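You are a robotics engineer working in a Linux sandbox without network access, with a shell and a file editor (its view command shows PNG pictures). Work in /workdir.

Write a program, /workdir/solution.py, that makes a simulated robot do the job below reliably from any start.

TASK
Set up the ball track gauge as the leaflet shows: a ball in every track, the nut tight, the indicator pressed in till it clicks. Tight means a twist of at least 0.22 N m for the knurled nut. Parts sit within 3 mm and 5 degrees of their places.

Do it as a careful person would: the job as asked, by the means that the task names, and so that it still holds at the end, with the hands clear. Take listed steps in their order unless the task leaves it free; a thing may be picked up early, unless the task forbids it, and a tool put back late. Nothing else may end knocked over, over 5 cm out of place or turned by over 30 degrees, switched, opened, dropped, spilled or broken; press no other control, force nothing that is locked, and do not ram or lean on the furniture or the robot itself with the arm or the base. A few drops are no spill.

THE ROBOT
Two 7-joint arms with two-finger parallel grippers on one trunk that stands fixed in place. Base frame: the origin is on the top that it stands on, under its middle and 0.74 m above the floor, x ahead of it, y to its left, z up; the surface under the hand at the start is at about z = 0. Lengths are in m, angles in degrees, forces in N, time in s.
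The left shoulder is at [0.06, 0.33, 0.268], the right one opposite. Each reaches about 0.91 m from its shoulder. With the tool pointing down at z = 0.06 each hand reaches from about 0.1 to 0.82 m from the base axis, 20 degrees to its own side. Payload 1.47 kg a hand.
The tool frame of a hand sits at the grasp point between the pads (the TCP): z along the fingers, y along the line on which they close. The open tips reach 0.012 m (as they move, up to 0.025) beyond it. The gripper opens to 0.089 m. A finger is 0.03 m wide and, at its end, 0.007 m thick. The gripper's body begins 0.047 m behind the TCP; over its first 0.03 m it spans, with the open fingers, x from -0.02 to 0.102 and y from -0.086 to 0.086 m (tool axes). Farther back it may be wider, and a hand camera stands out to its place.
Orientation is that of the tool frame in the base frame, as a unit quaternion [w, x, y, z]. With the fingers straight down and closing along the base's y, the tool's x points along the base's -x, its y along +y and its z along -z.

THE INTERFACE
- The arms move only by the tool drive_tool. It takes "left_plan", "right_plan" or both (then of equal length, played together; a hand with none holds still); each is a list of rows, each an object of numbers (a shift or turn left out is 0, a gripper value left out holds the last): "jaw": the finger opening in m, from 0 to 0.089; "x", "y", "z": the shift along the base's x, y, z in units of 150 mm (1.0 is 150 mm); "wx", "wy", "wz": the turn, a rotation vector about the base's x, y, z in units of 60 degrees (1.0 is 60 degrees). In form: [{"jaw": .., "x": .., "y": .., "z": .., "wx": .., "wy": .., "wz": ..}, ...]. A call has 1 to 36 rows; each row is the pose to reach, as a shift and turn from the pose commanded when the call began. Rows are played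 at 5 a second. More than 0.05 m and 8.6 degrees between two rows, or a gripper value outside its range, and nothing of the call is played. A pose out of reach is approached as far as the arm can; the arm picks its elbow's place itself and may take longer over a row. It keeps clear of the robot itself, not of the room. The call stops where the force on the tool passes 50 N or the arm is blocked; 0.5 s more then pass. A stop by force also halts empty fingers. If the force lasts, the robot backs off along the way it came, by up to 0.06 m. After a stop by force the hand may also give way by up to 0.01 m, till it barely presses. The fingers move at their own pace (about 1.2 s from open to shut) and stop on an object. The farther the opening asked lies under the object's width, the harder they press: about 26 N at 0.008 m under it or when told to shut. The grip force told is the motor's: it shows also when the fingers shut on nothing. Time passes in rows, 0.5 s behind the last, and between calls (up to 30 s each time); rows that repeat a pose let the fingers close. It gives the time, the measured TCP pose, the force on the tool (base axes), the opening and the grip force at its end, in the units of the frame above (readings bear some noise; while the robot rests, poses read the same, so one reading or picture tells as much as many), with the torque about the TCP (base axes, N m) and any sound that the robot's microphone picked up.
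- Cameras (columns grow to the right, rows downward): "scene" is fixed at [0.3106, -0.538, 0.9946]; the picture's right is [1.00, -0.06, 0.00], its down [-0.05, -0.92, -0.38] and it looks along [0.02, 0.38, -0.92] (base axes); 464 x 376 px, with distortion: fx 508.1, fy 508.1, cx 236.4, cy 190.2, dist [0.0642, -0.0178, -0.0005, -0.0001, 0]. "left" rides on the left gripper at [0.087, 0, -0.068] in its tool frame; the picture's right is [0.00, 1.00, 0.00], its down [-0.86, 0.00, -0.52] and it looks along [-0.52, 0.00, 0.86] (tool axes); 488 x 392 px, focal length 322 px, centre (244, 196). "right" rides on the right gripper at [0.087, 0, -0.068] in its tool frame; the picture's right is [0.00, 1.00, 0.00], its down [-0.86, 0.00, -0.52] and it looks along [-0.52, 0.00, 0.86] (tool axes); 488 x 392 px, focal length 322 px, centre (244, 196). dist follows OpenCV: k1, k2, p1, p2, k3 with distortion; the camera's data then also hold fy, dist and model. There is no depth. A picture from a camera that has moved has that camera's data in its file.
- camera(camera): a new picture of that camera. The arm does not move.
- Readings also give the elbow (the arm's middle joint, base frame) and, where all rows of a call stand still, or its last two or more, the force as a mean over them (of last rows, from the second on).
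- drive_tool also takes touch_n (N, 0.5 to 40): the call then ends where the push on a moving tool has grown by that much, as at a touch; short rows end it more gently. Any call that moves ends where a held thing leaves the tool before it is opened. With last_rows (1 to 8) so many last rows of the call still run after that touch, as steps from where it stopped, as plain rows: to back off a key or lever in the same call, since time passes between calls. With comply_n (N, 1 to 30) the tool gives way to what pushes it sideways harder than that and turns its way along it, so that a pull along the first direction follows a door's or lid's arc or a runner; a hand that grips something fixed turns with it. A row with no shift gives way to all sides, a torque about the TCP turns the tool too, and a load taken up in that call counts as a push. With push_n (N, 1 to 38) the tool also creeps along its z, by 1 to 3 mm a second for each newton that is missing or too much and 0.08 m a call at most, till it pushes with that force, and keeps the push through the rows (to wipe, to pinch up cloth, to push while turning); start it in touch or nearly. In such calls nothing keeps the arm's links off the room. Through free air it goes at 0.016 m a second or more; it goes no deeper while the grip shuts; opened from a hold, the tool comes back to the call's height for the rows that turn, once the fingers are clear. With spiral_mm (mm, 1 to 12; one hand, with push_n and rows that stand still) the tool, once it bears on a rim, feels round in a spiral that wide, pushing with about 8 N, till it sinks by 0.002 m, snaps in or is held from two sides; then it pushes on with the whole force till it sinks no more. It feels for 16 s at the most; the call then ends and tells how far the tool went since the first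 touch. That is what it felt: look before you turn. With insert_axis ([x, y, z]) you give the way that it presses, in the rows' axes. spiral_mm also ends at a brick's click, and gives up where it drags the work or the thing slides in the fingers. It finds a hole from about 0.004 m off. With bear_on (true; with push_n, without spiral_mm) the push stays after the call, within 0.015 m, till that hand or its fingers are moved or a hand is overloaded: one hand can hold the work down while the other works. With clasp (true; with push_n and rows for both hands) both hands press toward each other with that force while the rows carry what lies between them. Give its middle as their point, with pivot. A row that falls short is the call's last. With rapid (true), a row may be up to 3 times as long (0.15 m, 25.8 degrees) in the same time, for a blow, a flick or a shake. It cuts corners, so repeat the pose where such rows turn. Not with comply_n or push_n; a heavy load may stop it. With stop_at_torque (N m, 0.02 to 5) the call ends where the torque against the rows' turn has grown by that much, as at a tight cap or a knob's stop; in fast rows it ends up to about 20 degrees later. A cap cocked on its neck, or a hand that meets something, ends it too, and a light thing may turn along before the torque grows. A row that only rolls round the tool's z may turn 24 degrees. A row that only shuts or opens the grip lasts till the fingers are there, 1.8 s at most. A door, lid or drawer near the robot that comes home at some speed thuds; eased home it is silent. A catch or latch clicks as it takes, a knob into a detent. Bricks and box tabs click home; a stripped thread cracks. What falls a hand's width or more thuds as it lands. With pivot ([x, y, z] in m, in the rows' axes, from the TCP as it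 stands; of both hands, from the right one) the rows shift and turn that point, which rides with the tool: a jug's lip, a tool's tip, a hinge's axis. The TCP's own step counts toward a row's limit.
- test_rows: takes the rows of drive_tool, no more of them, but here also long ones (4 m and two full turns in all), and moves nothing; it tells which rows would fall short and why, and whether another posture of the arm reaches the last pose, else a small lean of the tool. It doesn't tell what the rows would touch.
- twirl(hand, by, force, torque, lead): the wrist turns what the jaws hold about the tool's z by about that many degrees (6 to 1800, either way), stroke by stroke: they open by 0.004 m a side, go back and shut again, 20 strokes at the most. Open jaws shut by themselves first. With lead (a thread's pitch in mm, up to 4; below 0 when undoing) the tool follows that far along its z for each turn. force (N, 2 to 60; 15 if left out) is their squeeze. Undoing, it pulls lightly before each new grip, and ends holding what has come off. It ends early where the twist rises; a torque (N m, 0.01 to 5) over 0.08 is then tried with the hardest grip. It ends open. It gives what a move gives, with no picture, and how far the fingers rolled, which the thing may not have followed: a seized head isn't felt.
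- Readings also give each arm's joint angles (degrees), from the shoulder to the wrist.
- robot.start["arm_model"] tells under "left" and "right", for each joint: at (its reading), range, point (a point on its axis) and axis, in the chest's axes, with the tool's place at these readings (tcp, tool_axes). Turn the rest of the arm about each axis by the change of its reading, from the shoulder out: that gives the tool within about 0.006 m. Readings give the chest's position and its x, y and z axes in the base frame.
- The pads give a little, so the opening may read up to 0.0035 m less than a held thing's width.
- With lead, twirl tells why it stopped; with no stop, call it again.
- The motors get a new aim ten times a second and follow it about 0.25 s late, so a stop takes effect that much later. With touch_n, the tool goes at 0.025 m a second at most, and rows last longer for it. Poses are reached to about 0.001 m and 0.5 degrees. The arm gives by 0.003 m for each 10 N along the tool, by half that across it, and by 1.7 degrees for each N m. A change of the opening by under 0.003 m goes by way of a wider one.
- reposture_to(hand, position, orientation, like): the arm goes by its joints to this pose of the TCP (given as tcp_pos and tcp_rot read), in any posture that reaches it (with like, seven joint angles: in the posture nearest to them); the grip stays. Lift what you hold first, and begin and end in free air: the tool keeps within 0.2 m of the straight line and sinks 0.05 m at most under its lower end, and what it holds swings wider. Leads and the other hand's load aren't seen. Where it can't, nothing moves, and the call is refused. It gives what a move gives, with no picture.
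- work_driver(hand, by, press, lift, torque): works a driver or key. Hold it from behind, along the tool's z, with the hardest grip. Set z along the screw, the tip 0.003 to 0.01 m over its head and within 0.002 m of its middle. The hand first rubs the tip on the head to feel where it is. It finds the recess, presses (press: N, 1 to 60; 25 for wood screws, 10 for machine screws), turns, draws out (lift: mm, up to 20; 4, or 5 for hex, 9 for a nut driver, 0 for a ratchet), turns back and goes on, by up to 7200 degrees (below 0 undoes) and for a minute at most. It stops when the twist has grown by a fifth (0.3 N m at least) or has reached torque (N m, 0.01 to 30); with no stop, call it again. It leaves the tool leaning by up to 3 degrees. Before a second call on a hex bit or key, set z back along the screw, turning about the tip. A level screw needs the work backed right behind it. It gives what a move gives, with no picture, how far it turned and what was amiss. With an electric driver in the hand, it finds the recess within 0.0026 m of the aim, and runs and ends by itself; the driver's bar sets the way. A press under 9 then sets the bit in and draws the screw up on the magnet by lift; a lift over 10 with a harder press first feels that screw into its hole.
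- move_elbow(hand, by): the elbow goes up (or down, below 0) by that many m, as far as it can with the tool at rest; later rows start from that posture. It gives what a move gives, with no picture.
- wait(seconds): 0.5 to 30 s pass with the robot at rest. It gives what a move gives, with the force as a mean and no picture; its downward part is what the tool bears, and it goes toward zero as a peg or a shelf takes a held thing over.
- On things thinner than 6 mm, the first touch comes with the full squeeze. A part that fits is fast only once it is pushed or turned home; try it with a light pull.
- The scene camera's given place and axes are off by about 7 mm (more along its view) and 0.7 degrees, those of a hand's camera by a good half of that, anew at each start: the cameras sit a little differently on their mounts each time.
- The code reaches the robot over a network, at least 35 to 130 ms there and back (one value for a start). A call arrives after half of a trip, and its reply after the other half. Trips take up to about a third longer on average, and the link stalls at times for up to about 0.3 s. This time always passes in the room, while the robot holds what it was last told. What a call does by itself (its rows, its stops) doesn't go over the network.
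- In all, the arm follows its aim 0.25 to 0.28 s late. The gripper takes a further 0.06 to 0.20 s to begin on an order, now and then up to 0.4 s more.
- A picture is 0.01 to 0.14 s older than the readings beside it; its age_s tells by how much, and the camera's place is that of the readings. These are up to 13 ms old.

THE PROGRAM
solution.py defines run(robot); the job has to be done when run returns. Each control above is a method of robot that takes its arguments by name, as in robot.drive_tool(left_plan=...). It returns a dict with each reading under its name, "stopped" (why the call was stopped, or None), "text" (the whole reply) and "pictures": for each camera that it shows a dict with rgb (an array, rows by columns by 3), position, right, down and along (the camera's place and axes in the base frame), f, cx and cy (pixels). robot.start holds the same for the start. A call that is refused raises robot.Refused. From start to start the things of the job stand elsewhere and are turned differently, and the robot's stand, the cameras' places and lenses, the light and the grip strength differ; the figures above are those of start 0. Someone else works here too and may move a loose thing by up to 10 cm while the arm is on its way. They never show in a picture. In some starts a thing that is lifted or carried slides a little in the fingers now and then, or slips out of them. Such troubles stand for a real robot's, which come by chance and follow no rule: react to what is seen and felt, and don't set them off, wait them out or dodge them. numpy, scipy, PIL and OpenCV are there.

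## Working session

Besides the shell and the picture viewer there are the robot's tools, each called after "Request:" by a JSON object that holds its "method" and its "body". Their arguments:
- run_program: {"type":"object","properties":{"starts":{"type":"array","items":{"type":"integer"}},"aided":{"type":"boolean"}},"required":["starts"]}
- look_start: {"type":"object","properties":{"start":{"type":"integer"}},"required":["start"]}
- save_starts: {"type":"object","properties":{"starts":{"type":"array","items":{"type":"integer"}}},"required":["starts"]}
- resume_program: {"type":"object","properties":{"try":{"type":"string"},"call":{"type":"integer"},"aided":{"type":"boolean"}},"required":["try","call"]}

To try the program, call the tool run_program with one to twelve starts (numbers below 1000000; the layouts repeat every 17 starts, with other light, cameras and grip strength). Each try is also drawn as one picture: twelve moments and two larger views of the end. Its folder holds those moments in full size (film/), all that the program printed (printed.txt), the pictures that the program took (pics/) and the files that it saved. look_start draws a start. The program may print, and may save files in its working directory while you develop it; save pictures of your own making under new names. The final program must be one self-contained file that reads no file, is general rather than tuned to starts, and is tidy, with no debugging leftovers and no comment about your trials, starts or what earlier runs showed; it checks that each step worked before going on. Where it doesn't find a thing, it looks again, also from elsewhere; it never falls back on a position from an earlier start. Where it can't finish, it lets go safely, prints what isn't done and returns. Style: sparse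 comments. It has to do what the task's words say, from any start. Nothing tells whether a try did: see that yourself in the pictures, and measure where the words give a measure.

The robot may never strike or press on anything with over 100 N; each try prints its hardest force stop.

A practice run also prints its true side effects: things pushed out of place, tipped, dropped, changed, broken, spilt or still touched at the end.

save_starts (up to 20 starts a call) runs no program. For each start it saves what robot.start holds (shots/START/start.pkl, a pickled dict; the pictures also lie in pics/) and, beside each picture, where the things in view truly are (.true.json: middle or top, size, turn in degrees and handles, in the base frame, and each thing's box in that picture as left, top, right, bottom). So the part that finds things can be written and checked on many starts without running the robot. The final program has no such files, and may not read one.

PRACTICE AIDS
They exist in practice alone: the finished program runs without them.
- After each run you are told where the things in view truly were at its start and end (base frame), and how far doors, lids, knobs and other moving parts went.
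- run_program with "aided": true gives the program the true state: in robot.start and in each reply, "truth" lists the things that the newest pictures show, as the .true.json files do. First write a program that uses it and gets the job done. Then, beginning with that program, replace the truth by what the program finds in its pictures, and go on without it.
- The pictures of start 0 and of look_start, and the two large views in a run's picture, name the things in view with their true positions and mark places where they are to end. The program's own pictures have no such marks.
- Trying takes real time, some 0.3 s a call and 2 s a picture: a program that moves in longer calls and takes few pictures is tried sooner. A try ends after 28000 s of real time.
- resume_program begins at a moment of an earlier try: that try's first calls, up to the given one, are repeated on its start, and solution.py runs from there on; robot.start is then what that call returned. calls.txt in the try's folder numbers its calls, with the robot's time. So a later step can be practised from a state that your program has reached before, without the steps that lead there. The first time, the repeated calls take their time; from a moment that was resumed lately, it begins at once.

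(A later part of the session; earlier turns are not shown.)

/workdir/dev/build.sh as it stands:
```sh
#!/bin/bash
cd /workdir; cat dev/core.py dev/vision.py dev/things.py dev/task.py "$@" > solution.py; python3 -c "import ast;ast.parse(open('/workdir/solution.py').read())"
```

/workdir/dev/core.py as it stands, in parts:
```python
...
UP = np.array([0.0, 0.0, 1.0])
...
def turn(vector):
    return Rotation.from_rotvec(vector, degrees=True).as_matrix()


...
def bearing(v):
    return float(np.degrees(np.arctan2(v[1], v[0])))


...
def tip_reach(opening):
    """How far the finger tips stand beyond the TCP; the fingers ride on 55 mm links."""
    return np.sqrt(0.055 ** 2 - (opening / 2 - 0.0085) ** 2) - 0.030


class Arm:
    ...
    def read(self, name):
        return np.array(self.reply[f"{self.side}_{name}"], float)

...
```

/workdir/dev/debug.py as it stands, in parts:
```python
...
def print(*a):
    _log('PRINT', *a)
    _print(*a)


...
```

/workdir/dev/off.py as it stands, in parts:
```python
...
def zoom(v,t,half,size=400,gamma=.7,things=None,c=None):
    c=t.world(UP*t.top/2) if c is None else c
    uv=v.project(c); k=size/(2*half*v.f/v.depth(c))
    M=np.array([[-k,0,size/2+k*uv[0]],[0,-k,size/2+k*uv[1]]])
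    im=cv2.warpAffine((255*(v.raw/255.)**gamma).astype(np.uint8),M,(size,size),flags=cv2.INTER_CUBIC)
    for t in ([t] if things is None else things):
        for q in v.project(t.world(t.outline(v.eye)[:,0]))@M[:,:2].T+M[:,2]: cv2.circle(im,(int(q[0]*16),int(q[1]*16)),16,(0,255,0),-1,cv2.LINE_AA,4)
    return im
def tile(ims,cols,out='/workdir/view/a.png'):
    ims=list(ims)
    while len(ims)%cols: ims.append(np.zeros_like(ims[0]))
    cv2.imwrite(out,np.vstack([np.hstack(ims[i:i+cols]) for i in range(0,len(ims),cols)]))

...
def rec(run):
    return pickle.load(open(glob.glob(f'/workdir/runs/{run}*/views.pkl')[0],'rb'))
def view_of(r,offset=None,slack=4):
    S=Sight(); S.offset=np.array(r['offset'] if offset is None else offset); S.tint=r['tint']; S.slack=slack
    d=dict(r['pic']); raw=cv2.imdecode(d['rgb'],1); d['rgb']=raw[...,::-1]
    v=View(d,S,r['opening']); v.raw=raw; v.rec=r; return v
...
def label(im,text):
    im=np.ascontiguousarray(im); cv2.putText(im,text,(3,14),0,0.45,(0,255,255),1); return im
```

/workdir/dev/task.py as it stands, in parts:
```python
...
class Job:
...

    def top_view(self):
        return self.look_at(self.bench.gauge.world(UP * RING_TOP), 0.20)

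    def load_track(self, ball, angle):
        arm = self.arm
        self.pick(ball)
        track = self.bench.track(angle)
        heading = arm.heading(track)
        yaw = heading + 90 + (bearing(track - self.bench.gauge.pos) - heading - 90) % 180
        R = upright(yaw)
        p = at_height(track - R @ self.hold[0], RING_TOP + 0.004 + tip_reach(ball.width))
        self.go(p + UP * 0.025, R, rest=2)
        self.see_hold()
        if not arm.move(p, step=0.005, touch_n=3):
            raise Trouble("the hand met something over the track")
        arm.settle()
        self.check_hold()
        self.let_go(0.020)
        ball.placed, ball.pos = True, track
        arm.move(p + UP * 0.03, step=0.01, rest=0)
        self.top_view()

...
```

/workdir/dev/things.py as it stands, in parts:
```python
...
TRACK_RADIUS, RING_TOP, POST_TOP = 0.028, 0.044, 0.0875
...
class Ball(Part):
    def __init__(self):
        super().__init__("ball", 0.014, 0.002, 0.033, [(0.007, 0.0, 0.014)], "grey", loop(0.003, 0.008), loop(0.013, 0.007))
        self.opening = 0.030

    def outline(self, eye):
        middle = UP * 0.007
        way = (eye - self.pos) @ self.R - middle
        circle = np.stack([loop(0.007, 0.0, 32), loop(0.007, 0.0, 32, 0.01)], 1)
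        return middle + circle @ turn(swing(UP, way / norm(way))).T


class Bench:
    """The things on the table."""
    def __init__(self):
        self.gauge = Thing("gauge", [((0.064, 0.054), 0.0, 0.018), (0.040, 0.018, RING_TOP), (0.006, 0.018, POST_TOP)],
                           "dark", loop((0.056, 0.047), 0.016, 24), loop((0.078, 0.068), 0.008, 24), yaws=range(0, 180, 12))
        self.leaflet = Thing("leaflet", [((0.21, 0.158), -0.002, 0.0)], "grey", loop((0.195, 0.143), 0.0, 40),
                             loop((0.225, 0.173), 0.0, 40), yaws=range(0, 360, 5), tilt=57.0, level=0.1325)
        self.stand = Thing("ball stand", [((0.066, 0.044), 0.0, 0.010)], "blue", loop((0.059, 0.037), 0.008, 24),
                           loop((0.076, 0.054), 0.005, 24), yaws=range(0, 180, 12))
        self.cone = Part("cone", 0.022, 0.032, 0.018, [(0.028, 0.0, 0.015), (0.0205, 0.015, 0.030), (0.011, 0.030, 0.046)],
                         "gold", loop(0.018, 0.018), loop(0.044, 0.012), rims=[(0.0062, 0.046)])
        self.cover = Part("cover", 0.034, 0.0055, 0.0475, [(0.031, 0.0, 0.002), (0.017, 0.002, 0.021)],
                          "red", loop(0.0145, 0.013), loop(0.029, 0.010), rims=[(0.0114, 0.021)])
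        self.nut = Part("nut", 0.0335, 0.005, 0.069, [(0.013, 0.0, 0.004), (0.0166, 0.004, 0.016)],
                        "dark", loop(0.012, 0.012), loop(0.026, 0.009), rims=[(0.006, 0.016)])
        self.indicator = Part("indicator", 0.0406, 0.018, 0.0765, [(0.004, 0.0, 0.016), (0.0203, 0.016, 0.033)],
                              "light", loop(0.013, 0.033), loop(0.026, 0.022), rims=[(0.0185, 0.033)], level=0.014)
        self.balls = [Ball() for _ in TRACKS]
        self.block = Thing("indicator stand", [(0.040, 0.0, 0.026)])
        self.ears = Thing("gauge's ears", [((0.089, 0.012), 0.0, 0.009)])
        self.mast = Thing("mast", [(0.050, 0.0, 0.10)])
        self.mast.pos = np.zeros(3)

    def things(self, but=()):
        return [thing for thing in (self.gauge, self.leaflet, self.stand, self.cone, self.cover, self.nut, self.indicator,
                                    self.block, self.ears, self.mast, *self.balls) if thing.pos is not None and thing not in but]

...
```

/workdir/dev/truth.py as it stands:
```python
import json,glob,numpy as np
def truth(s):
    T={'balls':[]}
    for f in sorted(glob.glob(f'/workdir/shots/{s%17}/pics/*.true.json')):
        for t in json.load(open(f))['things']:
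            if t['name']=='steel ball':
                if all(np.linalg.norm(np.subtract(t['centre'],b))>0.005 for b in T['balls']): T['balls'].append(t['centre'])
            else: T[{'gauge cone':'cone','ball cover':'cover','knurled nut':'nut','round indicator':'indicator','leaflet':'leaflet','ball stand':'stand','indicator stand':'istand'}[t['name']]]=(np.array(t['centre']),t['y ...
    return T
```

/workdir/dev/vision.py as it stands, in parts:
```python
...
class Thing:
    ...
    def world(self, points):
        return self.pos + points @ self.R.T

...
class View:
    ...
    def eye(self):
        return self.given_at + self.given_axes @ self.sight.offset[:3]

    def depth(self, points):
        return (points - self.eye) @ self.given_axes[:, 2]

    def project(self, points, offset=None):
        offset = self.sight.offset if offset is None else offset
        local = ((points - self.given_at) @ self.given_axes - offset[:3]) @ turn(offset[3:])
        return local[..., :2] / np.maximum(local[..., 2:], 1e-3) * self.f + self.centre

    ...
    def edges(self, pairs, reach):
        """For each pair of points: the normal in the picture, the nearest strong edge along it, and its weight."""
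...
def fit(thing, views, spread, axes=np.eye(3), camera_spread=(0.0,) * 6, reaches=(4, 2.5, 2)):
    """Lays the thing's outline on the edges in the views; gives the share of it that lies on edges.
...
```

```bash
cd /workdir; cat runs/013_start0/log.txt | cut -c1-230
```

```text
  16.2 c8 v2 spot leaflet [526.   -8.1 132.5] err[ -8.  -10.1  -0.5] 0.78 0.89
  16.2 c8 v2 spot gauge [ 321.9 -156.3    0. ] 0.74 0.82
  16.2 c8 v2 spot ball stand [ 416.3 -365.8    0. ] 0.86 0.94
  16.2 c8 v2 spot cone [213.6 -25.9   0. ] err[ 0.6 -2.9  0. ] 0.86 0.88
  16.2 c8 v2 spot cover [221.9 115.5   0. ] err[ 0.9 -5.5 -0.5] 0.87 0.53
  16.2 c8 v2 spot indicator [ 448.7 -183.5   14. ] err[-3.3 -3.5 -0.5] 0.89 0.62
  16.2 c8 v2 spot nut [ 78.9 -41.8   0. ] err[ 1.9 -1.8  0. ] 0.72 0.87
  53.6 c14 v5 gauge gauge [ 323.1 -154.4   -1.1] 0.90 [-0.   -0.   -0.   -0.03  0.07 -0.17]
  53.6 c14 v5 flip [-12.53  -9.1 ]
  59.5 c17 v6 spot cone [214.1 -22.3   0. ] err[1.1 0.7 0. ] 0.77 0.60
  65.2 c22 v7 spot cone [214.6 -21.8   0. ] err[1.6 1.2 0. ] 0.71 0.34
  65.2 c22 v7 miss [0.31 0.11 0.26]
  72.3 c26 v7    drive_tool  stopped in row 10 (right hand): the held thing left the tool; the commanded pose is now the measured one [273.2 -78.4 158.3] F [-0.2, 0.6, -0.9] w 0.00
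  72.3 c26 v7 PRINT the cone slipped out of the fingers; trying again
  74.7 c29 v8 spot cone [214.4 -25.6   0. ] err[0.4 0.4 0. ] 0.76 0.56
  74.7 c29 v8 PRINT the cone isn't quite where it was seen; trying again
  76.7 c32 v9 spot cone [214.5 -25.9   0. ] err[0.5 0.1 0. ] 0.77 0.56
  79.6 c34 v10 spot cone [214.7 -25.6   0. ] err[0.7 0.4 0. ] 0.71 0.35
  79.6 c34 v10 miss [ 0.03 -0.1   0.36]
  87.6 c39 v11 hold cone [ 322.8 -155.9   99.4] err[-1.3 -1.9 -1.6] 0.73 [-2.17  0.02  1.64] [0.   0.41 0.  ]
 105.8 c46 v11    drive_tool {'push_n': 10, 'spiral_mm': 3, 'insert_axis': [0, 0, -1]} the right tool went since the first touch: [0.0002, 0.0007, -0.0006] | stopped in row 2 (right hand): it sank and bears again, or is held from 
 105.8 c46 v11 inserted cone [ 323.7 -153.1   17.7] err[ -0.2   1.1 -83.3] [0.58 1.22 0.77] 
 105.8 c47 v12 hold cone [ 322.3 -154.9   17.4] err[ 0.3 -1.  -0.6] 0.51 [-1.88  0.    0.17] [ 0.   -2.78 -0.  ]
 109.1 c50 v13 verify cone [ 322.9 -154.4   15.9] err[-0.1 -1.4 -2.1] 0.64 [-0.16 -0.09 -1.06]
 118.7 c55 v15 spot ball stand [ 418.2 -364.1    0. ] err[-0.8 -0.1 -5. ] 0.70 0.80
 122.8 c58 v16 spot ball stand [ 419.4 -364.4    0. ] err[ 0.4 -0.4 -5. ] 0.66 0.55
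 122.8 c58 v16 miss [ 0.5  -0.78 -0.28]
 131.9 c63 v17 hold ball [ 348.1 -144.3   70.8] err[ 0.2 -0.3 -0.2] 0.00 [-0. -0. -0.] [-0. -0.  0.]
 144.7 c72 v19 spot ball stand [ 418.  -364.6    0. ] err[-1.  -0.6 -5. ] 0.70 0.78
 152.2 c79 v20 spot ball stand [ 418.1 -364.7    0. ] err[-0.9 -0.7 -5. ] 0.69 0.57
 152.2 c79 v20 miss [-1.63  0.45 -0.08]
 162.1 c84 v21 hold ball [ 334.1 -130.    71.8] err[-0.9 -2.   0.8] 0.00 [ 0. -0. -0.] [ 0. -0. -0.]
 175.4 c93 v23 spot ball stand [ 419.2 -364.6    0. ] err[ 0.2 -0.6 -5. ] 0.72 0.72
 180.5 c97 v24 spot ball stand [ 419.1 -364.7    0. ] err[ 0.1 -0.7 -5. ] 0.69 0.40
 180.5 c97 v24 miss [ 0.58 -0.35  0.02]
 189.9 c102 v25 hold ball [ 298.5 -136.3   70.5] err[-1.5  0.7 -3.5] 0.92 [-2.99  0.12  2.96] [ 0. -0.  0.]
 204.5 c111 v27 spot ball stand [ 418.1 -364.4    0. ] err[-0.9 -0.4 -5. ] 0.70 0.63
 210.4 c116 v28 spot ball stand [ 420.1 -366.6    0. ] err[ 1.1 -2.6 -5. ] 0.69 0.35
 210.4 c116 v28 miss [ 2.06  1.76 -0.08]
 211.9 c118 v29 spot ball stand [ 419.6 -365.7   -0. ] err[ 0.6 -1.7 -5. ] 0.71 0.44
 211.9 c118 v29 miss [ 1.21 -0.03 -0.08]
 220.9 c123 v30 hold ball [ 295.1 -157.    71.5] err[ 1.1 -1.  -0.5] 0.00 [-0.  0. -0.] [ 0. -0. -0.]
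 232.1 c131 v32 spot ball stand [ 419.4 -364.9    0. ] err[ 0.4 -0.9 -5. ] 0.75 0.55
 235.5 c133 v33 spot ball stand [ 420.8 -364.5    0. ] err[ 1.8 -0.5 -5. ] 0.62 0.48
 235.5 c133 v33 miss [2.43 0.75 0.02]
 237.9 c136 v34 spot ball stand [ 420.9 -364.4    0. ] err[ 1.9 -0.4 -5. ] 0.62 0.53
 237.9 c136 v34 miss [-0.46 -0.21  0.32]
 246.7 c141 v35 hold ball [ 318.4 -186.7   66.2] err[ 0.4 -3.7 -3.8] 1.00 [-4.77  0.12  3.41] [0. 0. 0.]
 248.8 c142 v35    drive_tool {'touch_n': 3} stopped in row 6 (right hand): the force on the tool changed by as much as was asked; the commanded pose now lies on the row's line, as far along as the tool got [ 320.4 -181.    72.7] 
 248.8 c142 v35 PRINT Not done: the hand met something over the track
```

```bash
cd /workdir && tail -n +8 runs/013_start4/log.txt | cut -c1-330; tail -n +8 runs/013_start13/log.txt | cut -c1-330; sed -n 20,30p runs/013_start0/calls.txt | cut -c1-200
cat > dev/m9.py <<'E'
exec(open('/workdir/dev/off.py').read())
ims=[]
for run in ('013_start0','013_start4','013_start13'):
    for i,r in enumerate(rec(run)):
        if r['held']=='ball':
            v=view_of(r); t=Ball(); t.pos=v.tool_p+v.tool_R@r['hold'][0]
            print(run,i,r['hold'][0]*1e3,r['opening'],r['offset']*[1e3,1e3,1e3,1,1,1])
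            ims.append(label(zoom(v,t,.025,350),f'{run} {i}'))
tile(ims,4)
E
python3 dev/m9.py
```

```text
  53.1 c14 v5 gauge gauge [ 322.8 -152.5   -1.1] 0.89 [-0.    0.   -0.   -0.07  0.19  0.1 ]
  53.1 c14 v5 flip [-12.55  -9.13]
  53.1 c15 v5    test_rows  right hand would fall short: row 17 (row 17: joint 2, 4 at its end (1 is at the shoulder); short by 0.027 m and 0.0 degrees; another posture of the arm reaches the last pose)
  53.1 c16 v5    test_rows  right hand would fall short: row 15 (row 15: joint 2, 4 at its end (1 is at the shoulder); short by 0.027 m and 0.0 degrees; another posture of the arm reaches the last pose)
  53.1 c17 v5    test_rows  right hand would fall short: row 19 (row 19: joint 2, 4 at its end (1 is at the shoulder); short by 0.026 m and 0.0 degrees; another posture of the arm reaches the last pose)
  53.1 c18 v5    test_rows  right hand would fall short: row 13 (row 13: joint 2, 4 at its end (1 is at the shoulder); short by 0.026 m and 0.0 degrees; another posture of the arm reaches the last pose)
  53.1 c19 v5    test_rows  right hand would fall short: row 21 (row 21: joint 2, 4 at its end (1 is at the shoulder); short by 0.025 m and 0.0 degrees; another posture of the arm reaches the last pose)
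  53.1 c20 v5    test_rows  right hand would fall short: row 11 (row 11: joint 2, 4 at its end (1 is at the shoulder); short by 0.026 m and 0.0 degrees; another posture of the arm reaches the last pose)
  53.1 c21 v5    test_rows  right hand would fall short: row 23 (row 23: joint 2, 4 at its end (1 is at the shoulder); short by 0.025 m and 0.0 degrees; another posture of the arm reaches the last pose)
  53.1 c22 v5    test_rows  right hand would fall short: row 9 (row 9: joint 2, 4 at its end (1 is at the shoulder); short by 0.028 m and 0.0 degrees; another posture of the arm reaches the last pose)
  53.1 c23 v5    test_rows  right hand would fall short: row 25 (row 25: joint 2, 4 at its end (1 is at the shoulder); short by 0.024 m and 0.0 degrees; another posture of the arm reaches the last pose)
  53.1 c24 v5    test_rows  right hand would fall short: row 8, 9 (row 8: the arm would meet the robot's body; short by 0.01 m and 0.0 degrees; no clear posture reaches the last pose from here; it does with the tool turned by [-14.0, -5.0, 0.0] degrees about the base axes)
  53.1 c25 v5    test_rows  right hand would fall short: row 27 (row 27: joint 2, 4 at its end (1 is at the shoulder); short by 0.025 m and 0.0 degrees; another posture of the arm reaches the last pose)
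  53.1 c26 v5    test_rows  right hand would fall short: row 7, 8, 9 (row 7: the arm would meet the robot's body; short by 0.023 m and 0.0 degrees; no clear posture reaches the last pose from here; it does with the tool turned by [-10.0, -11.0, 0.0] degrees about the base axes)
  53.1 c27 v5    test_rows  right hand would fall short: row 26, 27, 28, 29 (row 26: the arm would meet the robot's body; short by 0.002 m and 115.0 degrees; no clear posture reaches the last pose from here; it does with the tool turned by [-11.0, 10.0, 0.0] degrees about the base axes)
  60.1 c30 v6 spot cone [ 162.4 -216.7    0. ] err[0.4 2.3 0. ] 0.77 0.51
  63.0 c32 v7 spot cone [ 161.5 -217.5    0. ] err[-0.5  1.5  0. ] 0.65 0.53
  63.0 c32 v7 miss [-1.53  0.4   0.3 ]
  70.7 c37 v8 hold cone [ 320.5 -154.1   99.7] err[-0.5  0.6 -0.3] 0.75 [-2.52  0.04  0.95] [-0.  -3.2  0. ]
  84.5 c40 v8    drive_tool {'push_n': 10, 'spiral_mm': 3, 'insert_axis': [0, 0, -1]} the right tool went since the first touch: [0.0005, -0.0006, -0.0005] | stopped in row 2 (right hand): it sank and bears again, or is held from two sides; the commanded pose is now the measured one [ 327.7 -150.9   77.3] F [-0.4, 2.1, -2.0] w 0
  84.5 c40 v8 inserted cone [ 322.8 -153.7   17.8] err[  1.    0.3 -82.2] [-0.03 -1.16  0.97] 
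  84.5 c41 v9 hold cone [ 323.6 -152.2   16.9] err[-0.2  1.1 -1.1] 0.51 [1.02 0.19 0.96] [ 0.    3.14 -0.  ]
  87.4 c44 v10 verify cone [ 322.3 -153.4   15. ] err[-0.7  0.6 -3. ] 0.68 [-0.48 -0.84 -1.85]
  89.5 c45 v10    drive_tool  right hand out of reach, approached as far as the arm can: row 6 (row 6: joint 4 at its end (1 is at the shoulder); short by 0.008 m and 7.0 degrees) [ 296.1 -170.4  136. ] F [0.7, 1.0, 0.0] w 0.03
  94.2 c49 v12 spot ball stand [ 383.1 -343.8    0. ] err[-0.9  1.2 -5. ] 0.70 0.95
  99.2 c53 v13 spot ball stand [ 383.5 -343.8    0. ] err[-0.5  1.2 -5. ] 0.68 0.63
  99.2 c53 v13 miss [-0.28 -0.51 -0.68]
 108.3 c58 v14 hold ball [ 346.8 -139.7   71.2] err[-1.2  0.3  0.2] 0.00 [ 0. -0. -0.] [-0. -0. -0.]
 110.6 c59 v14    drive_tool {'touch_n': 3} stopped in row 6 (right hand): the force on the tool changed by as much as was asked; the commanded pose now lies on the row's line, as far along as the tool got [ 349.1 -140.7   72.7] F [1.3, -0.4, -0.1] w 0.01
 110.6 c59 v14 PRINT Not done: the hand met something over the track
  54.2 c14 v5 gauge gauge [ 270.4 -187.    -0.8] 0.88 [-0.   -0.    0.   -0.19 -0.15 -0.27]
  54.2 c14 v5 flip [-12.29  -8.75]
  60.0 c17 v6 spot cone [216.2 -44.3   0. ] err[1.2 0.7 0. ] 0.77 0.59
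  63.7 c20 v7 spot cone [215.4 -46.    0. ] err[ 0.4 -1.   0. ] 0.71 0.51
  63.7 c20 v7 miss [-2.22  0.32  0.36]
  66.0 c23 v8 spot cone [215.7 -45.9   0. ] err[ 0.7 -0.9  0. ] 0.71 0.52
  66.0 c23 v8 miss [ 0.47 -0.08  0.16]
  73.8 c28 v9 hold cone [ 271.3 -188.1  100. ] err[ 1.1 -0.4 -0. ] 0.68 [-0.94 -0.09  0.14] [-0.   -2.67 -0.  ]
  86.4 c32 v9    drive_tool {'push_n': 10, 'spiral_mm': 3, 'insert_axis': [0, 0, -1]} the right tool went since the first touch: [-0.0008, -0.0003, -0.0003] | stopped in row 2 (right hand): it sank and bears again, or is held from two sides; the commanded pose is now the measured one [ 269.  -187.6   74.6] F [1.4, 0.1, -2.5] w 0
  86.4 c32 v9 inserted cone [ 270.1 -187.5   17.5] err[ -1.1  -0.4 -82.5] [-0.26 -0.58  0.29] 
  86.4 c33 v10 hold cone [ 270.8 -187.7   18.5] err[1.6 0.1 0.4] 0.49 [-0.13  0.13 -0.87] [ 0.   -3.13  0.  ]
  89.5 c36 v11 verify cone [ 270.3 -187.3   15.7] err[ 0.3 -0.3 -2.3] 0.66 [-0.13 -0.33 -1.5 ]
  92.4 c37 v11    drive_tool  right hand out of reach, approached as far as the arm can: row 4 (row 4: joint 2, 4 at its end (1 is at the shoulder); short by 0.007 m and 5.0 degrees) [ 248.9 -199.7  132.4] F [0.0, 0.1, 0.5] w 0.03
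  97.4 c41 v13 spot ball stand [ 199.7 -359.1    0. ] err[ 0.7  0.9 -5. ] 0.66 0.68
 104.0 c47 v14 spot ball stand [ 199.6 -360.     0. ] err[ 0.6 -0.  -5. ] 0.62 0.59
 104.0 c47 v14 miss [ 0.21  0.11 -0.08]
 112.5 c52 v15 hold ball [ 298.2 -197.9   70.9] err[ 2.2 -0.9 -1.1] 0.71 [ 1.43 -0.01  0.8 ] [-0. -0. -0.]
 120.2 c56 v15    drive_tool  right hand out of reach, approached as far as the arm can: row 12 (row 12: joint 2, 4 at its end (1 is at the shoulder); short by 0.004 m and 3.0 degrees) [ 256.2 -204.7  138.6] F [-0.1, 0.3, -0.7] w 0.02
 120.2 c58 v16    test_rows  right hand would fall short: row 19, 20 (row 19: joint 2, 4 at its end (1 is at the shoulder); short by 0.019 m and 0.0 degrees; another posture of the arm reaches the last pose)
 120.2 c59 v16    test_rows  right hand would fall short: row 21, 22 (row 21: joint 2, 4 at its end (1 is at the shoulder); short by 0.022 m and 0.0 degrees; another posture of the arm reaches the last pose)
 120.2 c60 v16    test_rows  right hand would fall short: row 23, 24 (row 23: joint 2, 4 at its end (1 is at the shoulder); short by 0.022 m and 0.0 degrees; another posture of the arm reaches the last pose)
 120.2 c61 v16    test_rows  right hand would fall short: row 25, 26 (row 25: joint 2, 4 at its end (1 is at the shoulder); short by 0.019 m and 0.0 degrees; another posture of the arm reaches the last pose)
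 120.2 c62 v16    test_rows  right hand would fall short: row 13, 14 (row 13: joint 2, 4 at its end (1 is at the shoulder); short by 0.023 m and 0.0 degrees; another posture of the arm reaches the last pose)
 120.2 c63 v16    test_rows  right hand would fall short: row 27, 28 (row 27: joint 2, 4 at its end (1 is at the shoulder); short by 0.02 m and 0.0 degrees; no clear posture reaches the last pose from here; it does with the tool turned by [-7.0, 13.0, 0.0] degrees about the base axes)
 120.2 c64 v16    test_rows  right hand would fall short: row 11, 12 (row 11: joint 2, 4 at its end (1 is at the shoulder); short by 0.024 m and 0.0 degrees; another posture of the arm reaches the last pose)
 120.2 c65 v16    test_rows  right hand would fall short: row 29, 30 (row 29: joint 2, 4 at its end (1 is at the shoulder); short by 0.023 m and 0.0 degrees; no clear posture reaches the last pose from here; it does with the tool turned by [-4.0, 15.0, 0.0] degrees about the base axes)
 120.2 c66 v16    test_rows  right hand would fall short: row 16, 17 (row 16: joint 2, 4 at its end (1 is at the shoulder); short by 0.023 m and 0.0 degrees; no clear posture reaches the last pose from here; it does with the tool turned by [8.0, 13.0, 0.0] degrees about the base axes)
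 120.2 c67 v16    test_rows  right hand would fall short: row 18, 19 (row 18: joint 2, 4 at its end (1 is at the shoulder); short by 0.024 m and 0.0 degrees; no clear posture reaches the last pose from here; it does with the tool turned by [4.0, 14.0, 0.0] degrees about the base axes)
 120.2 c68 v16    test_rows  right hand would fall short: row 20, 21 (row 20: joint 2, 4 at its end (1 is at the shoulder); short by 0.024 m and 0.0 degrees; another posture of the arm reaches the last pose)
 120.2 c69 v16    test_rows  right hand would fall short: row 17, 18 (row 17: joint 2, 4 at its end (1 is at the shoulder); short by 0.02 m and 0.0 degrees; another posture of the arm reaches the last pose)
 120.2 c70 v16    test_rows  right hand would fall short: row 15, 16 (row 15: joint 2, 4 at its end (1 is at the shoulder); short by 0.023 m and 0.0 degrees; another posture of the arm reaches the last pose)
 126.6 c73 v17 spot ball stand [ 200.1 -359.3    0. ] err[ 1.1  0.7 -5. ] 0.73 0.88
 130.1 c75 v18 spot ball stand [ 200.  -359.8    0. ] err[ 1.   0.2 -5. ] 0.69 0.77
 130.1 c75 v18 miss [ 0.51  0.73 -0.07]
 140.1 c80 v19 hold ball [ 297.7 -176.7   72.1] err[ 1.6 -0.2  0. ] 0.00 [-0. -0. -0.] [-0.  0. -0.]
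 148.0 c85 v19    drive_tool  right hand out of reach, approached as far as the arm can: row 8 (row 8: joint 4 at its end (1 is at the shoulder); short by 0.008 m and 5.0 degrees) [ 255.5 -199.4  138.4] F [0.3, 1.0, 0.1] w 0.02
 148.0 c87 v20    test_rows  right hand would fall short: row 13 (row 13: joint 2, 4 at its end (1 is at the shoulder); short by 0.018 m and 0.0 degrees; another posture of the arm reaches the last pose)
 148.0 c88 v20    test_rows  right hand would fall short: row 15 (row 15: joint 2, 4 at its end (1 is at the shoulder); short by 0.019 m and 0.0 degrees; another posture of the arm reaches the last pose)
 148.0 c89 v20    test_rows  right hand would fall short: row 19 (row 19: joint 2, 4 at its end (1 is at the shoulder); short by 0.019 m and 0.0 degrees; another posture of the arm reaches the last pose)
 148.0 c90 v20    test_rows  right hand would fall short: row 11 (row 11: joint 2, 4 at its end (1 is at the shoulder); short by 0.019 m and 0.0 degrees; another posture of the arm reaches the last pose)
 148.0 c91 v20    test_rows  right hand would fall short: row 13 (row 13: joint 2, 4 at its end (1 is at the shoulder); short by 0.018 m and 0.0 degrees; another posture of the arm reaches the last pose)
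 148.0 c92 v20    test_rows  right hand would fall short: row 23 (row 23: joint 2, 4 at its end (1 is at the shoulder); short by 0.019 m and 0.0 degrees; another posture of the arm reaches the last pose)
 148.0 c93 v20    test_rows  right hand would fall short: row 25 (row 25: joint 2, 4 at its end (1 is at the shoulder); short by 0.018 m and 0.0 degrees; another posture of the arm reaches the last pose)
 148.0 c94 v20    test_rows  right hand would fall short: row 19 (row 19: joint 2, 4 at its end (1 is at the shoulder); short by 0.019 m and 0.0 degrees; another posture of the arm reaches the last pose)
 152.4 c97 v21 spot ball stand [ 199.6 -360.1    0. ] err[ 0.6 -0.1 -5. ] 0.74 0.82
 155.6 c99 v22 spot ball stand [ 199.3 -360.     0. ] err[ 0.3 -0.  -5. ] 0.69 0.76
 155.6 c99 v22 miss [-0.83 -0.47 -0.13]
 165.8 c104 v23 hold ball [ 266.7 -158.7   72.5] err[0.9 1.1 0.4] 0.85 [ 0.91 -0.05 -1.85] [-0. -0. -0.]
 167.9 c105 v23    drive_tool {'touch_n': 3} stopped in row 6 (right hand): the force on the tool changed by as much as was asked; the commanded pose now lies on the row's line, as far along as the tool got [ 266.4 -160.6   72.6] F [0.0, 0.1, 1.4] w 0.01
 167.9 c105 v23 PRINT Not done: the hand met something over the track
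20 64.3 s drive_tool
21 65.2 s drive_tool
22 65.3 s camera
23 67.0 s drive_tool
24 68.0 s drive_tool
25 69.7 s drive_tool
26 72.3 s drive_tool
27 72.6 s test_rows
28 74.7 s drive_tool
29 74.8 s camera
30 75.4 s test_rows
013_start0 17 [ 0.78  0.   26.5 ] 0.0139 [-1.62 -2.09 -3.93 -0.03  0.07 -0.17]
013_start0 21 [-1.5  -0.01 26.91] 0.014 [-1.62 -2.09 -3.93 -0.03  0.07 -0.17]
013_start0 25 [ 0.62 -0.06 27.  ] 0.014 [-1.62 -2.09 -3.93 -0.03  0.07 -0.17]
013_start0 30 [ 1.23  0.05 26.9 ] 0.0144 [-1.62 -2.09 -3.93 -0.03  0.07 -0.17]
013_start0 35 [-0.53  0.04 27.2 ] 0.0142 [-1.62 -2.09 -3.93 -0.03  0.07 -0.17]
013_start4 14 [-0.21 -0.03 26.4 ] 0.014 [-1.03  1.22 -4.08 -0.07  0.19  0.1 ]
013_start13 15 [ 0.31  0.05 26.9 ] 0.0141 [-0.37 -3.28  0.83 -0.19 -0.15 -0.27]
013_start13 19 [ 1.65  0.   26.82] 0.0139 [-0.37 -3.28  0.83 -0.19 -0.15 -0.27]
013_start13 23 [ 0.45 -0.06 26.63] 0.014 [-0.37 -3.28  0.83 -0.19 -0.15 -0.27]
```

View /workdir/view/a.png

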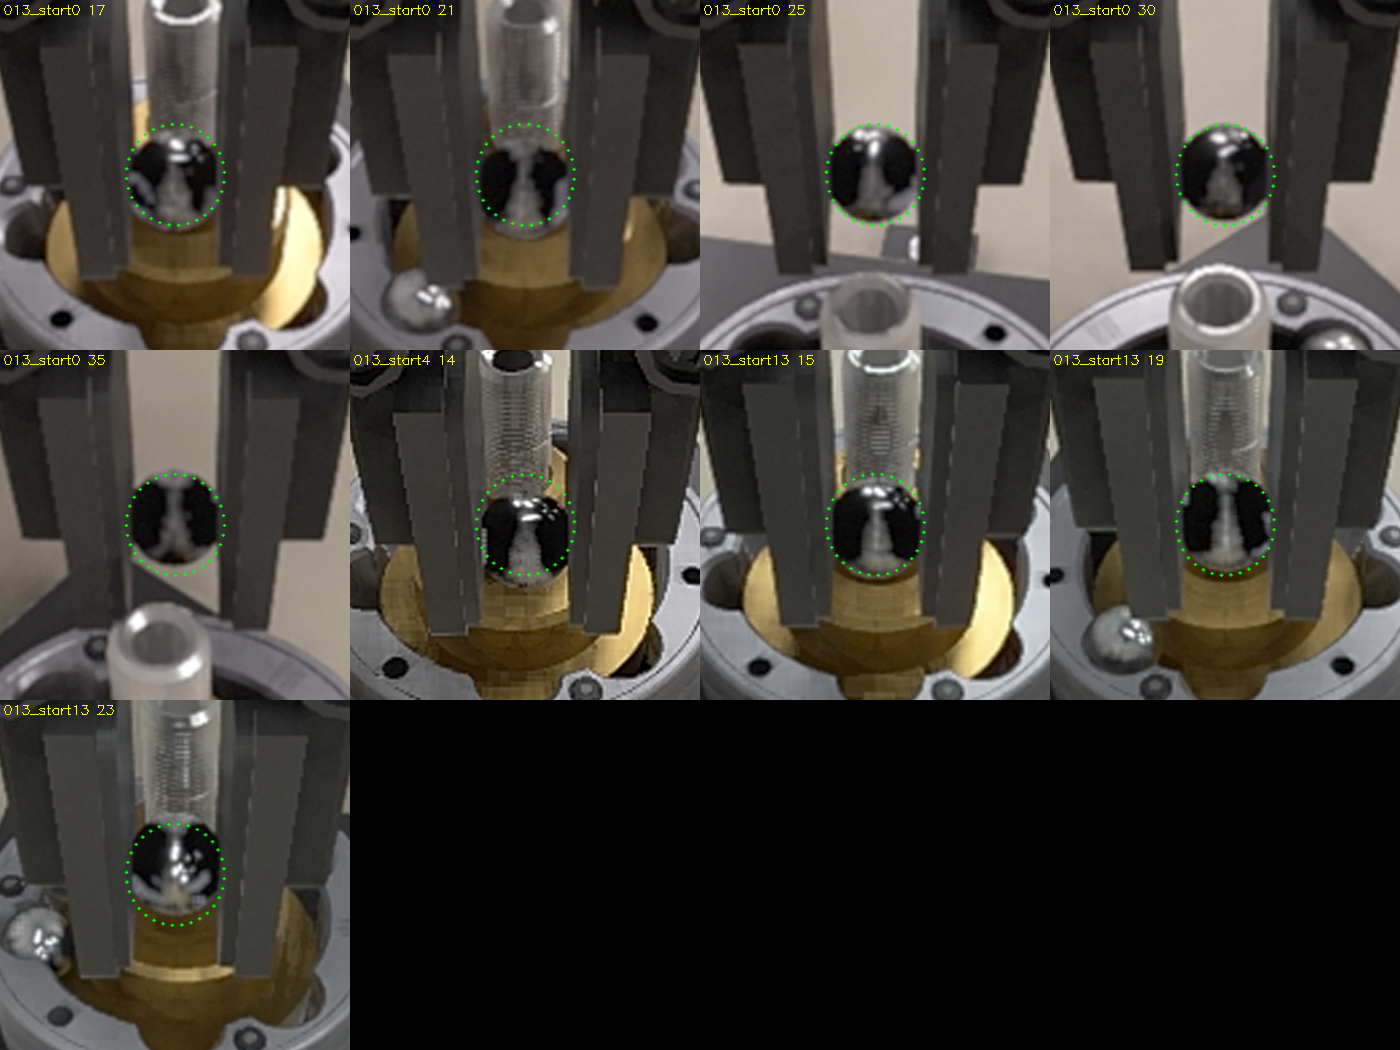

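```bash
cd /workdir && cat > dev/ba2.py <<'E'
exec(open('/workdir/dev/off.py').read())
from scipy.optimize import least_squares
runs=sys.argv[1:]
D=dict(px=64,py=54,pz=18,rr=40,rz=44,tr=6,tz=87.5, fx=15,fy=0,ft=7,fz=0, c1=28,c1z=15,c2=20.5,c2z=30,c3=11,c3z=46,cb=6.2, sx=66,sy=44,sz=10)
keys=list(D); d0=np.array([D[k] for k in keys],float)
def models(d):
    m={k:v/1e3 for k,v in zip(keys,d)}; B=Bench()
    B.gauge.solids=[((m['px'],m['py']),0,m['pz']),(m['rr'],m['pz'],m['rz']),(m['tr'],m['pz'],m['tz'])]
    B.cone.solids=[(m['c1'],0,m['c1z']),(m['c2'],m['c1z'],m['c2z']),(m['c3'],m['c2z'],m['c3z'])]; B.cone.rims=[(m['cb'],m['c3z'])]
    B.stand.solids=[((m['sx'],m['sy']),0,m['sz'])]
    return B,m
def finger(m,w):
    out=[]
    for s in (-1,1):
        y0=s*(w/2+m['fy']); y1=s*(w/2+m['ft']); z=tip_reach(w)-m['fz']; x=m['fx']
        for a,b,n in (((-x,y0,z-.002),(-x,y0,z-.03),12),((-x+.002,y0,z),(x-.003,y0,z),10),((x,y0+s*.003,z),(x,y1-s*.001,z),4),((x,y1,z-.002),(x,y1,z-.012),6)):
            a,b=np.array(a),np.array(b); t=np.linspace(0,1,n)[:,None]
            out.append(np.stack([a+(b-a)*t,a+(b-a)*(t+.001)],1))
    return np.concatenate(out)
obs=[]; x0=list(d0); sig=[2.]*len(d0)
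for run in runs:
    R=rec(run); ic=len(x0); x0+=list(R[6]['offset']*[1e3,1e3,1e3,1,1,1])+[0.]; sig+=[6]*3+[1]*3+[3]
    def pose(p,Rm):
        global x0,sig
        i=len(x0); x0+=[p[0]*1e3,p[1]*1e3,bearing(Rm[:,0])]; sig+=[10,10,10]; return i
    _,p,Rm=R[6]['things'][0]; ig=pose(p,Rm); ist=None; icn=None
    for i,r in enumerate(R):
        v=view_of(r,R[6]['offset']); th={n:(p,Rm) for n,p,Rm in R[min(i+1,len(R)-1)]['things']}
        if i<6 or 'top_view' in r['tag']: obs.append((v,'gauge',ic,ig))
        if i<3:
            v2=view_of(r,R[6]['offset']); v2.clear[:]=1; obs.append((v2,'finger',ic,None))
        if 'sees' in r['tag'] and i>=7 and 'load_track' in r['tag']:
            ist=ist or pose(*th['ball stand']); obs.append((v,'stand',ic,ist))
        if i in (6,7):
            icn=icn or pose(*{n:(p,Rm) for n,p,Rm in R[7]['things']}['cone']); obs.append((v,'cone',ic,icn))
x0=np.array(x0); sig=np.array(sig); x=x0.copy()
def setup(x,o,B):
    v,k,ic,ip=o; t=getattr(B,k); t.pos=np.r_[x[ip:ip+2],x[ic+6]]/1e3; t.R=turn(UP*x[ip+2]); return t
off=lambda x,ic: x[ic:ic+6]/[1e3,1e3,1e3,1,1,1]
for reach in (6,4,3,2,2,2):
    B,m=models(x[:len(d0)]); data=[]
    for o in obs:
        v,k,ic,ip=o; v.sight.offset=off(x,ic)
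        if k=='finger':
            loc=finger(m,v.rec['opening']); pairs=v.tool_p+loc@v.tool_R.T
            J=np.stack([(finger(models(x[:len(d0)]+1e-3*e)[1],v.rec['opening'])-loc)[:,0]/1e-3 for e in np.eye(len(d0))],-1)
        else:
            t=setup(x,o,B); loc=t.outline(v.eye); pairs=t.world(loc); J=np.zeros((len(loc),3,len(d0))); P=loc[:,0]; r=np.hypot(P[:,0],P[:,1])
            names={'gauge':[(('px','py'),'pz'),('rr','rz'),('tr','tz')],'cone':[('c1','c1z'),('c2','c2z'),('c3','c3z'),('cb','c3z')],'stand':[(('sx','sy'),'sz')]}[k]
            for sz,zn in names:
                if isinstance(sz,tuple):
                    for a,n in enumerate(sz): J[:,a,keys.index(n)]=1e-3*np.sign(P[:,a])*(abs(abs(P[:,a])-m[n])<1e-7)
                else: J[:,:2,keys.index(sz)]=1e-3*P[:,:2]/r[:,None]*(abs(r-m[sz])<1e-7)[:,None]
                J[:,2,keys.index(zn)]=1e-3*(abs(P[:,2]-m[zn])<1e-7)
        shown,n,e,w=v.edges(pairs,reach); data.append((o,loc[shown,0],J[shown],n[shown],e[shown],w[shown]))
    xs=x.copy()
    def res(x,split=False):
        out=[]
        for (v,k,ic,ip),P,J,n,e,w in data:
            P=P+J@(x-xs)[:len(d0)]
            W=v.tool_p+P@v.tool_R.T if k=='finger' else np.r_[x[ip:ip+2],x[ic+6]]/1e3+P@turn(UP*x[ip+2]).T
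            out.append(((v.project(W,off(x,ic))-e)*n).sum(1)*w)
        return out if split else np.concatenate(out+[(x-x0)/sig])
    x=least_squares(res,x,loss='cauchy',f_scale=.3*reach,max_nfev=6).x
print({k:round(float(v),2) for k,v in zip(keys,x)})
for ic in sorted({o[2] for o in obs}): print(x0[ic:ic+7],x[ic:ic+7])
for k in ('gauge','finger','cone','stand'): print(k,np.array([np.sqrt(np.mean(r**2)) for r,d in zip(res(x,True),data) if d[0][1]==k]))
B,m=models(x[:len(d0)]); ims=[]
for k,n in (('cone',2),('stand',3)):
    for o in [o for o in obs if o[1]==k][1:1+n]:
        t=setup(x,o,B); o[0].sight.offset=off(x,o[2]); ims.append(zoom(o[0],t,.04 if k=='cone' else .08,500))
o=[o for o in obs if o[1]=='finger'][0]; v=o[0]; P=v.tool_p+finger(m,v.rec['opening'])[:32,0]@v.tool_R.T
im=zoom(v,None,.03,500,things=[],c=P.mean(0)); k=500/(2*.03*v.f/v.depth(P.mean(0)))
for q in 250-(v.project(P)-v.project(P.mean(0)))*k: cv2.circle(im,tuple(int(a) for a in q),2,(0,255,0),-1)
tile(ims+[im],3)
E
time python3 dev/ba2.py 013_start0 013_start4 013_start13
```

```text
{'px': 64.81, 'py': 54.82, 'pz': 16.59, 'rr': 39.69, 'rz': 43.22, 'tr': 6.24, 'tz': 85.71, 'fx': 14.75, 'fy': 0.18, 'ft': 7.83, 'fz': 0.48, 'c1': 28.13, 'c1z': 13.02, 'c2': 20.77, 'c2z': 26.3, 'c3': 11.01, 'c3z': 43.13, 'cb': 6.37, 'sx': 65.01, 'sy': 43.27, 'sz': 11.62}
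[-1.62 -2.09 -3.93 -0.03  0.07 -0.17  0.  ] [-1.89 -1.48 -5.15  0.08  0.14 -0.1   0.2 ]
[-1.03  1.22 -4.08 -0.07  0.19  0.1   0.  ] [-1.01  2.06 -5.04  0.05  0.18  0.11  0.34]
[-0.37 -3.28  0.83 -0.19 -0.15 -0.27  0.  ] [-0.38 -2.72  0.27 -0.12 -0.07 -0.17  0.43]
gauge [0.64 0.44 0.6  0.63 0.52 0.57 0.33 0.38 0.4  0.29 0.51 0.62 0.49 0.41 0.56 0.53 0.6  0.67 0.51 0.47 0.44 0.66 0.55 0.53 0.55 0.68 0.65]
finger [0.31 0.26 0.54 0.16 0.23 0.51 0.22 0.17 0.22]
cone [0.57 0.74 0.61 0.68 0.59 0.65]
stand [0.5  0.36 0.4  0.47 0.9  0.81 0.85 0.97 1.   0.48 0.63 0.57 0.42 0.39 0.68 0.82 0.49 0.6  0.48 0.87]
real	0m36.051s
user	0m40.767s
sys	0m0.853s
```

View /workdir/view/a.png

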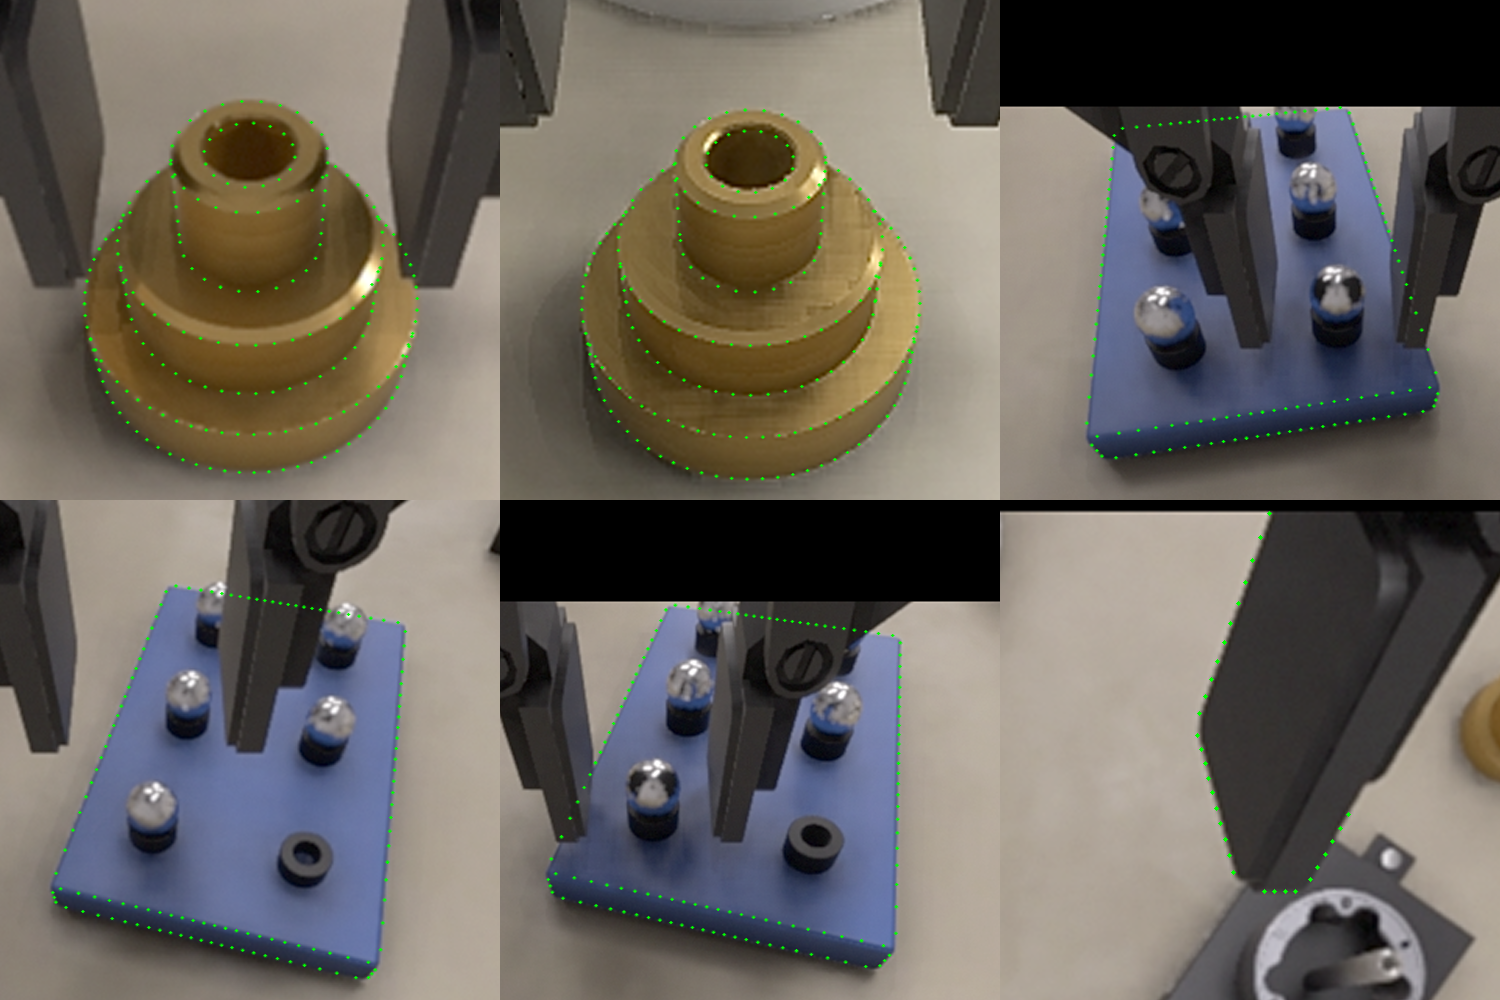

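```bash
cd /workdir && python3 - <<'E'
s=open('dev/things.py').read()
s=s.replace("[((0.064, 0.054), 0.0, 0.018), (0.040, 0.018, RING_TOP), (0.006, 0.018, POST_TOP)]","[((0.0648, 0.0548), 0.0003, 0.0169), (0.0397, 0.0169, 0.0435), (0.0062, 0.0169, 0.086)]")
s=s.replace("[((0.066, 0.044), 0.0, 0.010)]","[((0.065, 0.0433), 0.0003, 0.0119)]")
s=s.replace("[(0.028, 0.0, 0.015), (0.0205, 0.015, 0.030), (0.011, 0.030, 0.046)]","[(0.0281, 0.0003, 0.0133), (0.0208, 0.0133, 0.0266), (0.011, 0.0266, 0.0434)]").replace("(0.0062, 0.046)","(0.0064, 0.0434)")
s=s.replace('"ball", 0.014, 0.002,','"ball", 0.014, 0.001,')
open('dev/things.py','w').write(s)
E
cat > dev/m10.py <<'E'
exec(open('/workdir/dev/off.py').read())
for run in ('013_start0','013_start4','013_start13'):
    R=rec(run)
    for sel,dz in (((0,1,2,3,4,5),.0005),((0,1,2,3,4,5),0),((0,1,2,3,4,5),.003),((0,1,2,3,4),.0005),((3,4,5),.0005)):
        vs=[view_of(R[i],np.zeros(6),20) for i in sel]
        for v in vs: v.sight=vs[0].sight
        g=Bench().gauge; _,g.pos,g.R=R[4]['things'][0]; t0=time.time()
        q=fit(g,vs,(.01,.01,dz,0,0,3),camera_spread=(.004,)*3+(.5,)*3,reaches=(16,12,8,5,3,2,2))
        print(run,sel,dz,'%.2f'%q,g.pos*1e3,vs[0].sight.offset*[1e3,1e3,1e3,1,1,1],'%.1f'%(time.time()-t0))
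E
python3 dev/m10.py
```

```text
013_start0 (0, 1, 2, 3, 4, 5) 0.0005 0.90 [ 323.26 -154.37    0.22] [-1.58 -1.35 -5.31  0.09  0.07 -0.13] 1.1
013_start0 (0, 1, 2, 3, 4, 5) 0 0.90 [ 323.27 -154.37    0.  ] [-1.58 -1.53 -5.11  0.07  0.07 -0.13] 1.0
013_start0 (0, 1, 2, 3, 4, 5) 0.003 0.90 [ 323.25 -154.38    0.38] [-1.58 -1.22 -5.46  0.1   0.07 -0.12] 1.0
013_start0 (0, 1, 2, 3, 4) 0.0005 0.90 [ 323.38 -154.38   -0.01] [-1.41 -1.49 -5.    0.08  0.06 -0.12] 0.6
013_start0 (3, 4, 5) 0.0005 0.91 [ 323.26 -154.39    0.18] [-1.78 -2.12 -5.25 -0.1   0.12 -0.14] 0.3
013_start4 (0, 1, 2, 3, 4, 5) 0.0005 0.91 [ 322.95 -152.51    0.18] [-0.91  2.21 -5.23  0.07  0.17  0.13] 0.6
013_start4 (0, 1, 2, 3, 4, 5) 0 0.91 [ 322.95 -152.51    0.  ] [-0.91  2.05 -5.06  0.06  0.17  0.13] 0.6
013_start4 (0, 1, 2, 3, 4, 5) 0.003 0.91 [ 322.94 -152.51    0.3 ] [-0.91  2.32 -5.34  0.09  0.17  0.13] 0.6
013_start4 (0, 1, 2, 3, 4) 0.0005 0.92 [ 323.02 -152.64   -0.06] [-0.9   2.27 -4.89  0.08  0.18  0.15] 0.5
013_start4 (3, 4, 5) 0.0005 0.91 [ 322.95 -152.52    0.09] [-0.65  1.38 -5.14 -0.12  0.1   0.23] 0.3
013_start13 (0, 1, 2, 3, 4, 5) 0.0005 0.90 [ 270.6  -187.17   -0.66] [-0.47 -3.27  1.39 -0.18 -0.08 -0.2 ] 0.6
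013_start13 (0, 1, 2, 3, 4, 5) 0 0.90 [ 270.55 -187.18    0.  ] [-0.5  -2.73  0.76 -0.12 -0.08 -0.19] 0.8
013_start13 (0, 1, 2, 3, 4, 5) 0.003 0.90 [ 270.62 -187.16   -1.11] [-0.44 -3.63  1.82 -0.22 -0.09 -0.2 ] 1.2
013_start13 (0, 1, 2, 3, 4) 0.0005 0.92 [ 270.39 -187.15   -0.14] [-0.7  -2.98  1.01 -0.16 -0.07 -0.2 ] 0.6
013_start13 (3, 4, 5) 0.0005 0.89 [ 270.58 -187.16   -0.76] [-0.3  -3.6   1.44 -0.25 -0.12  0.02] 0.3
```

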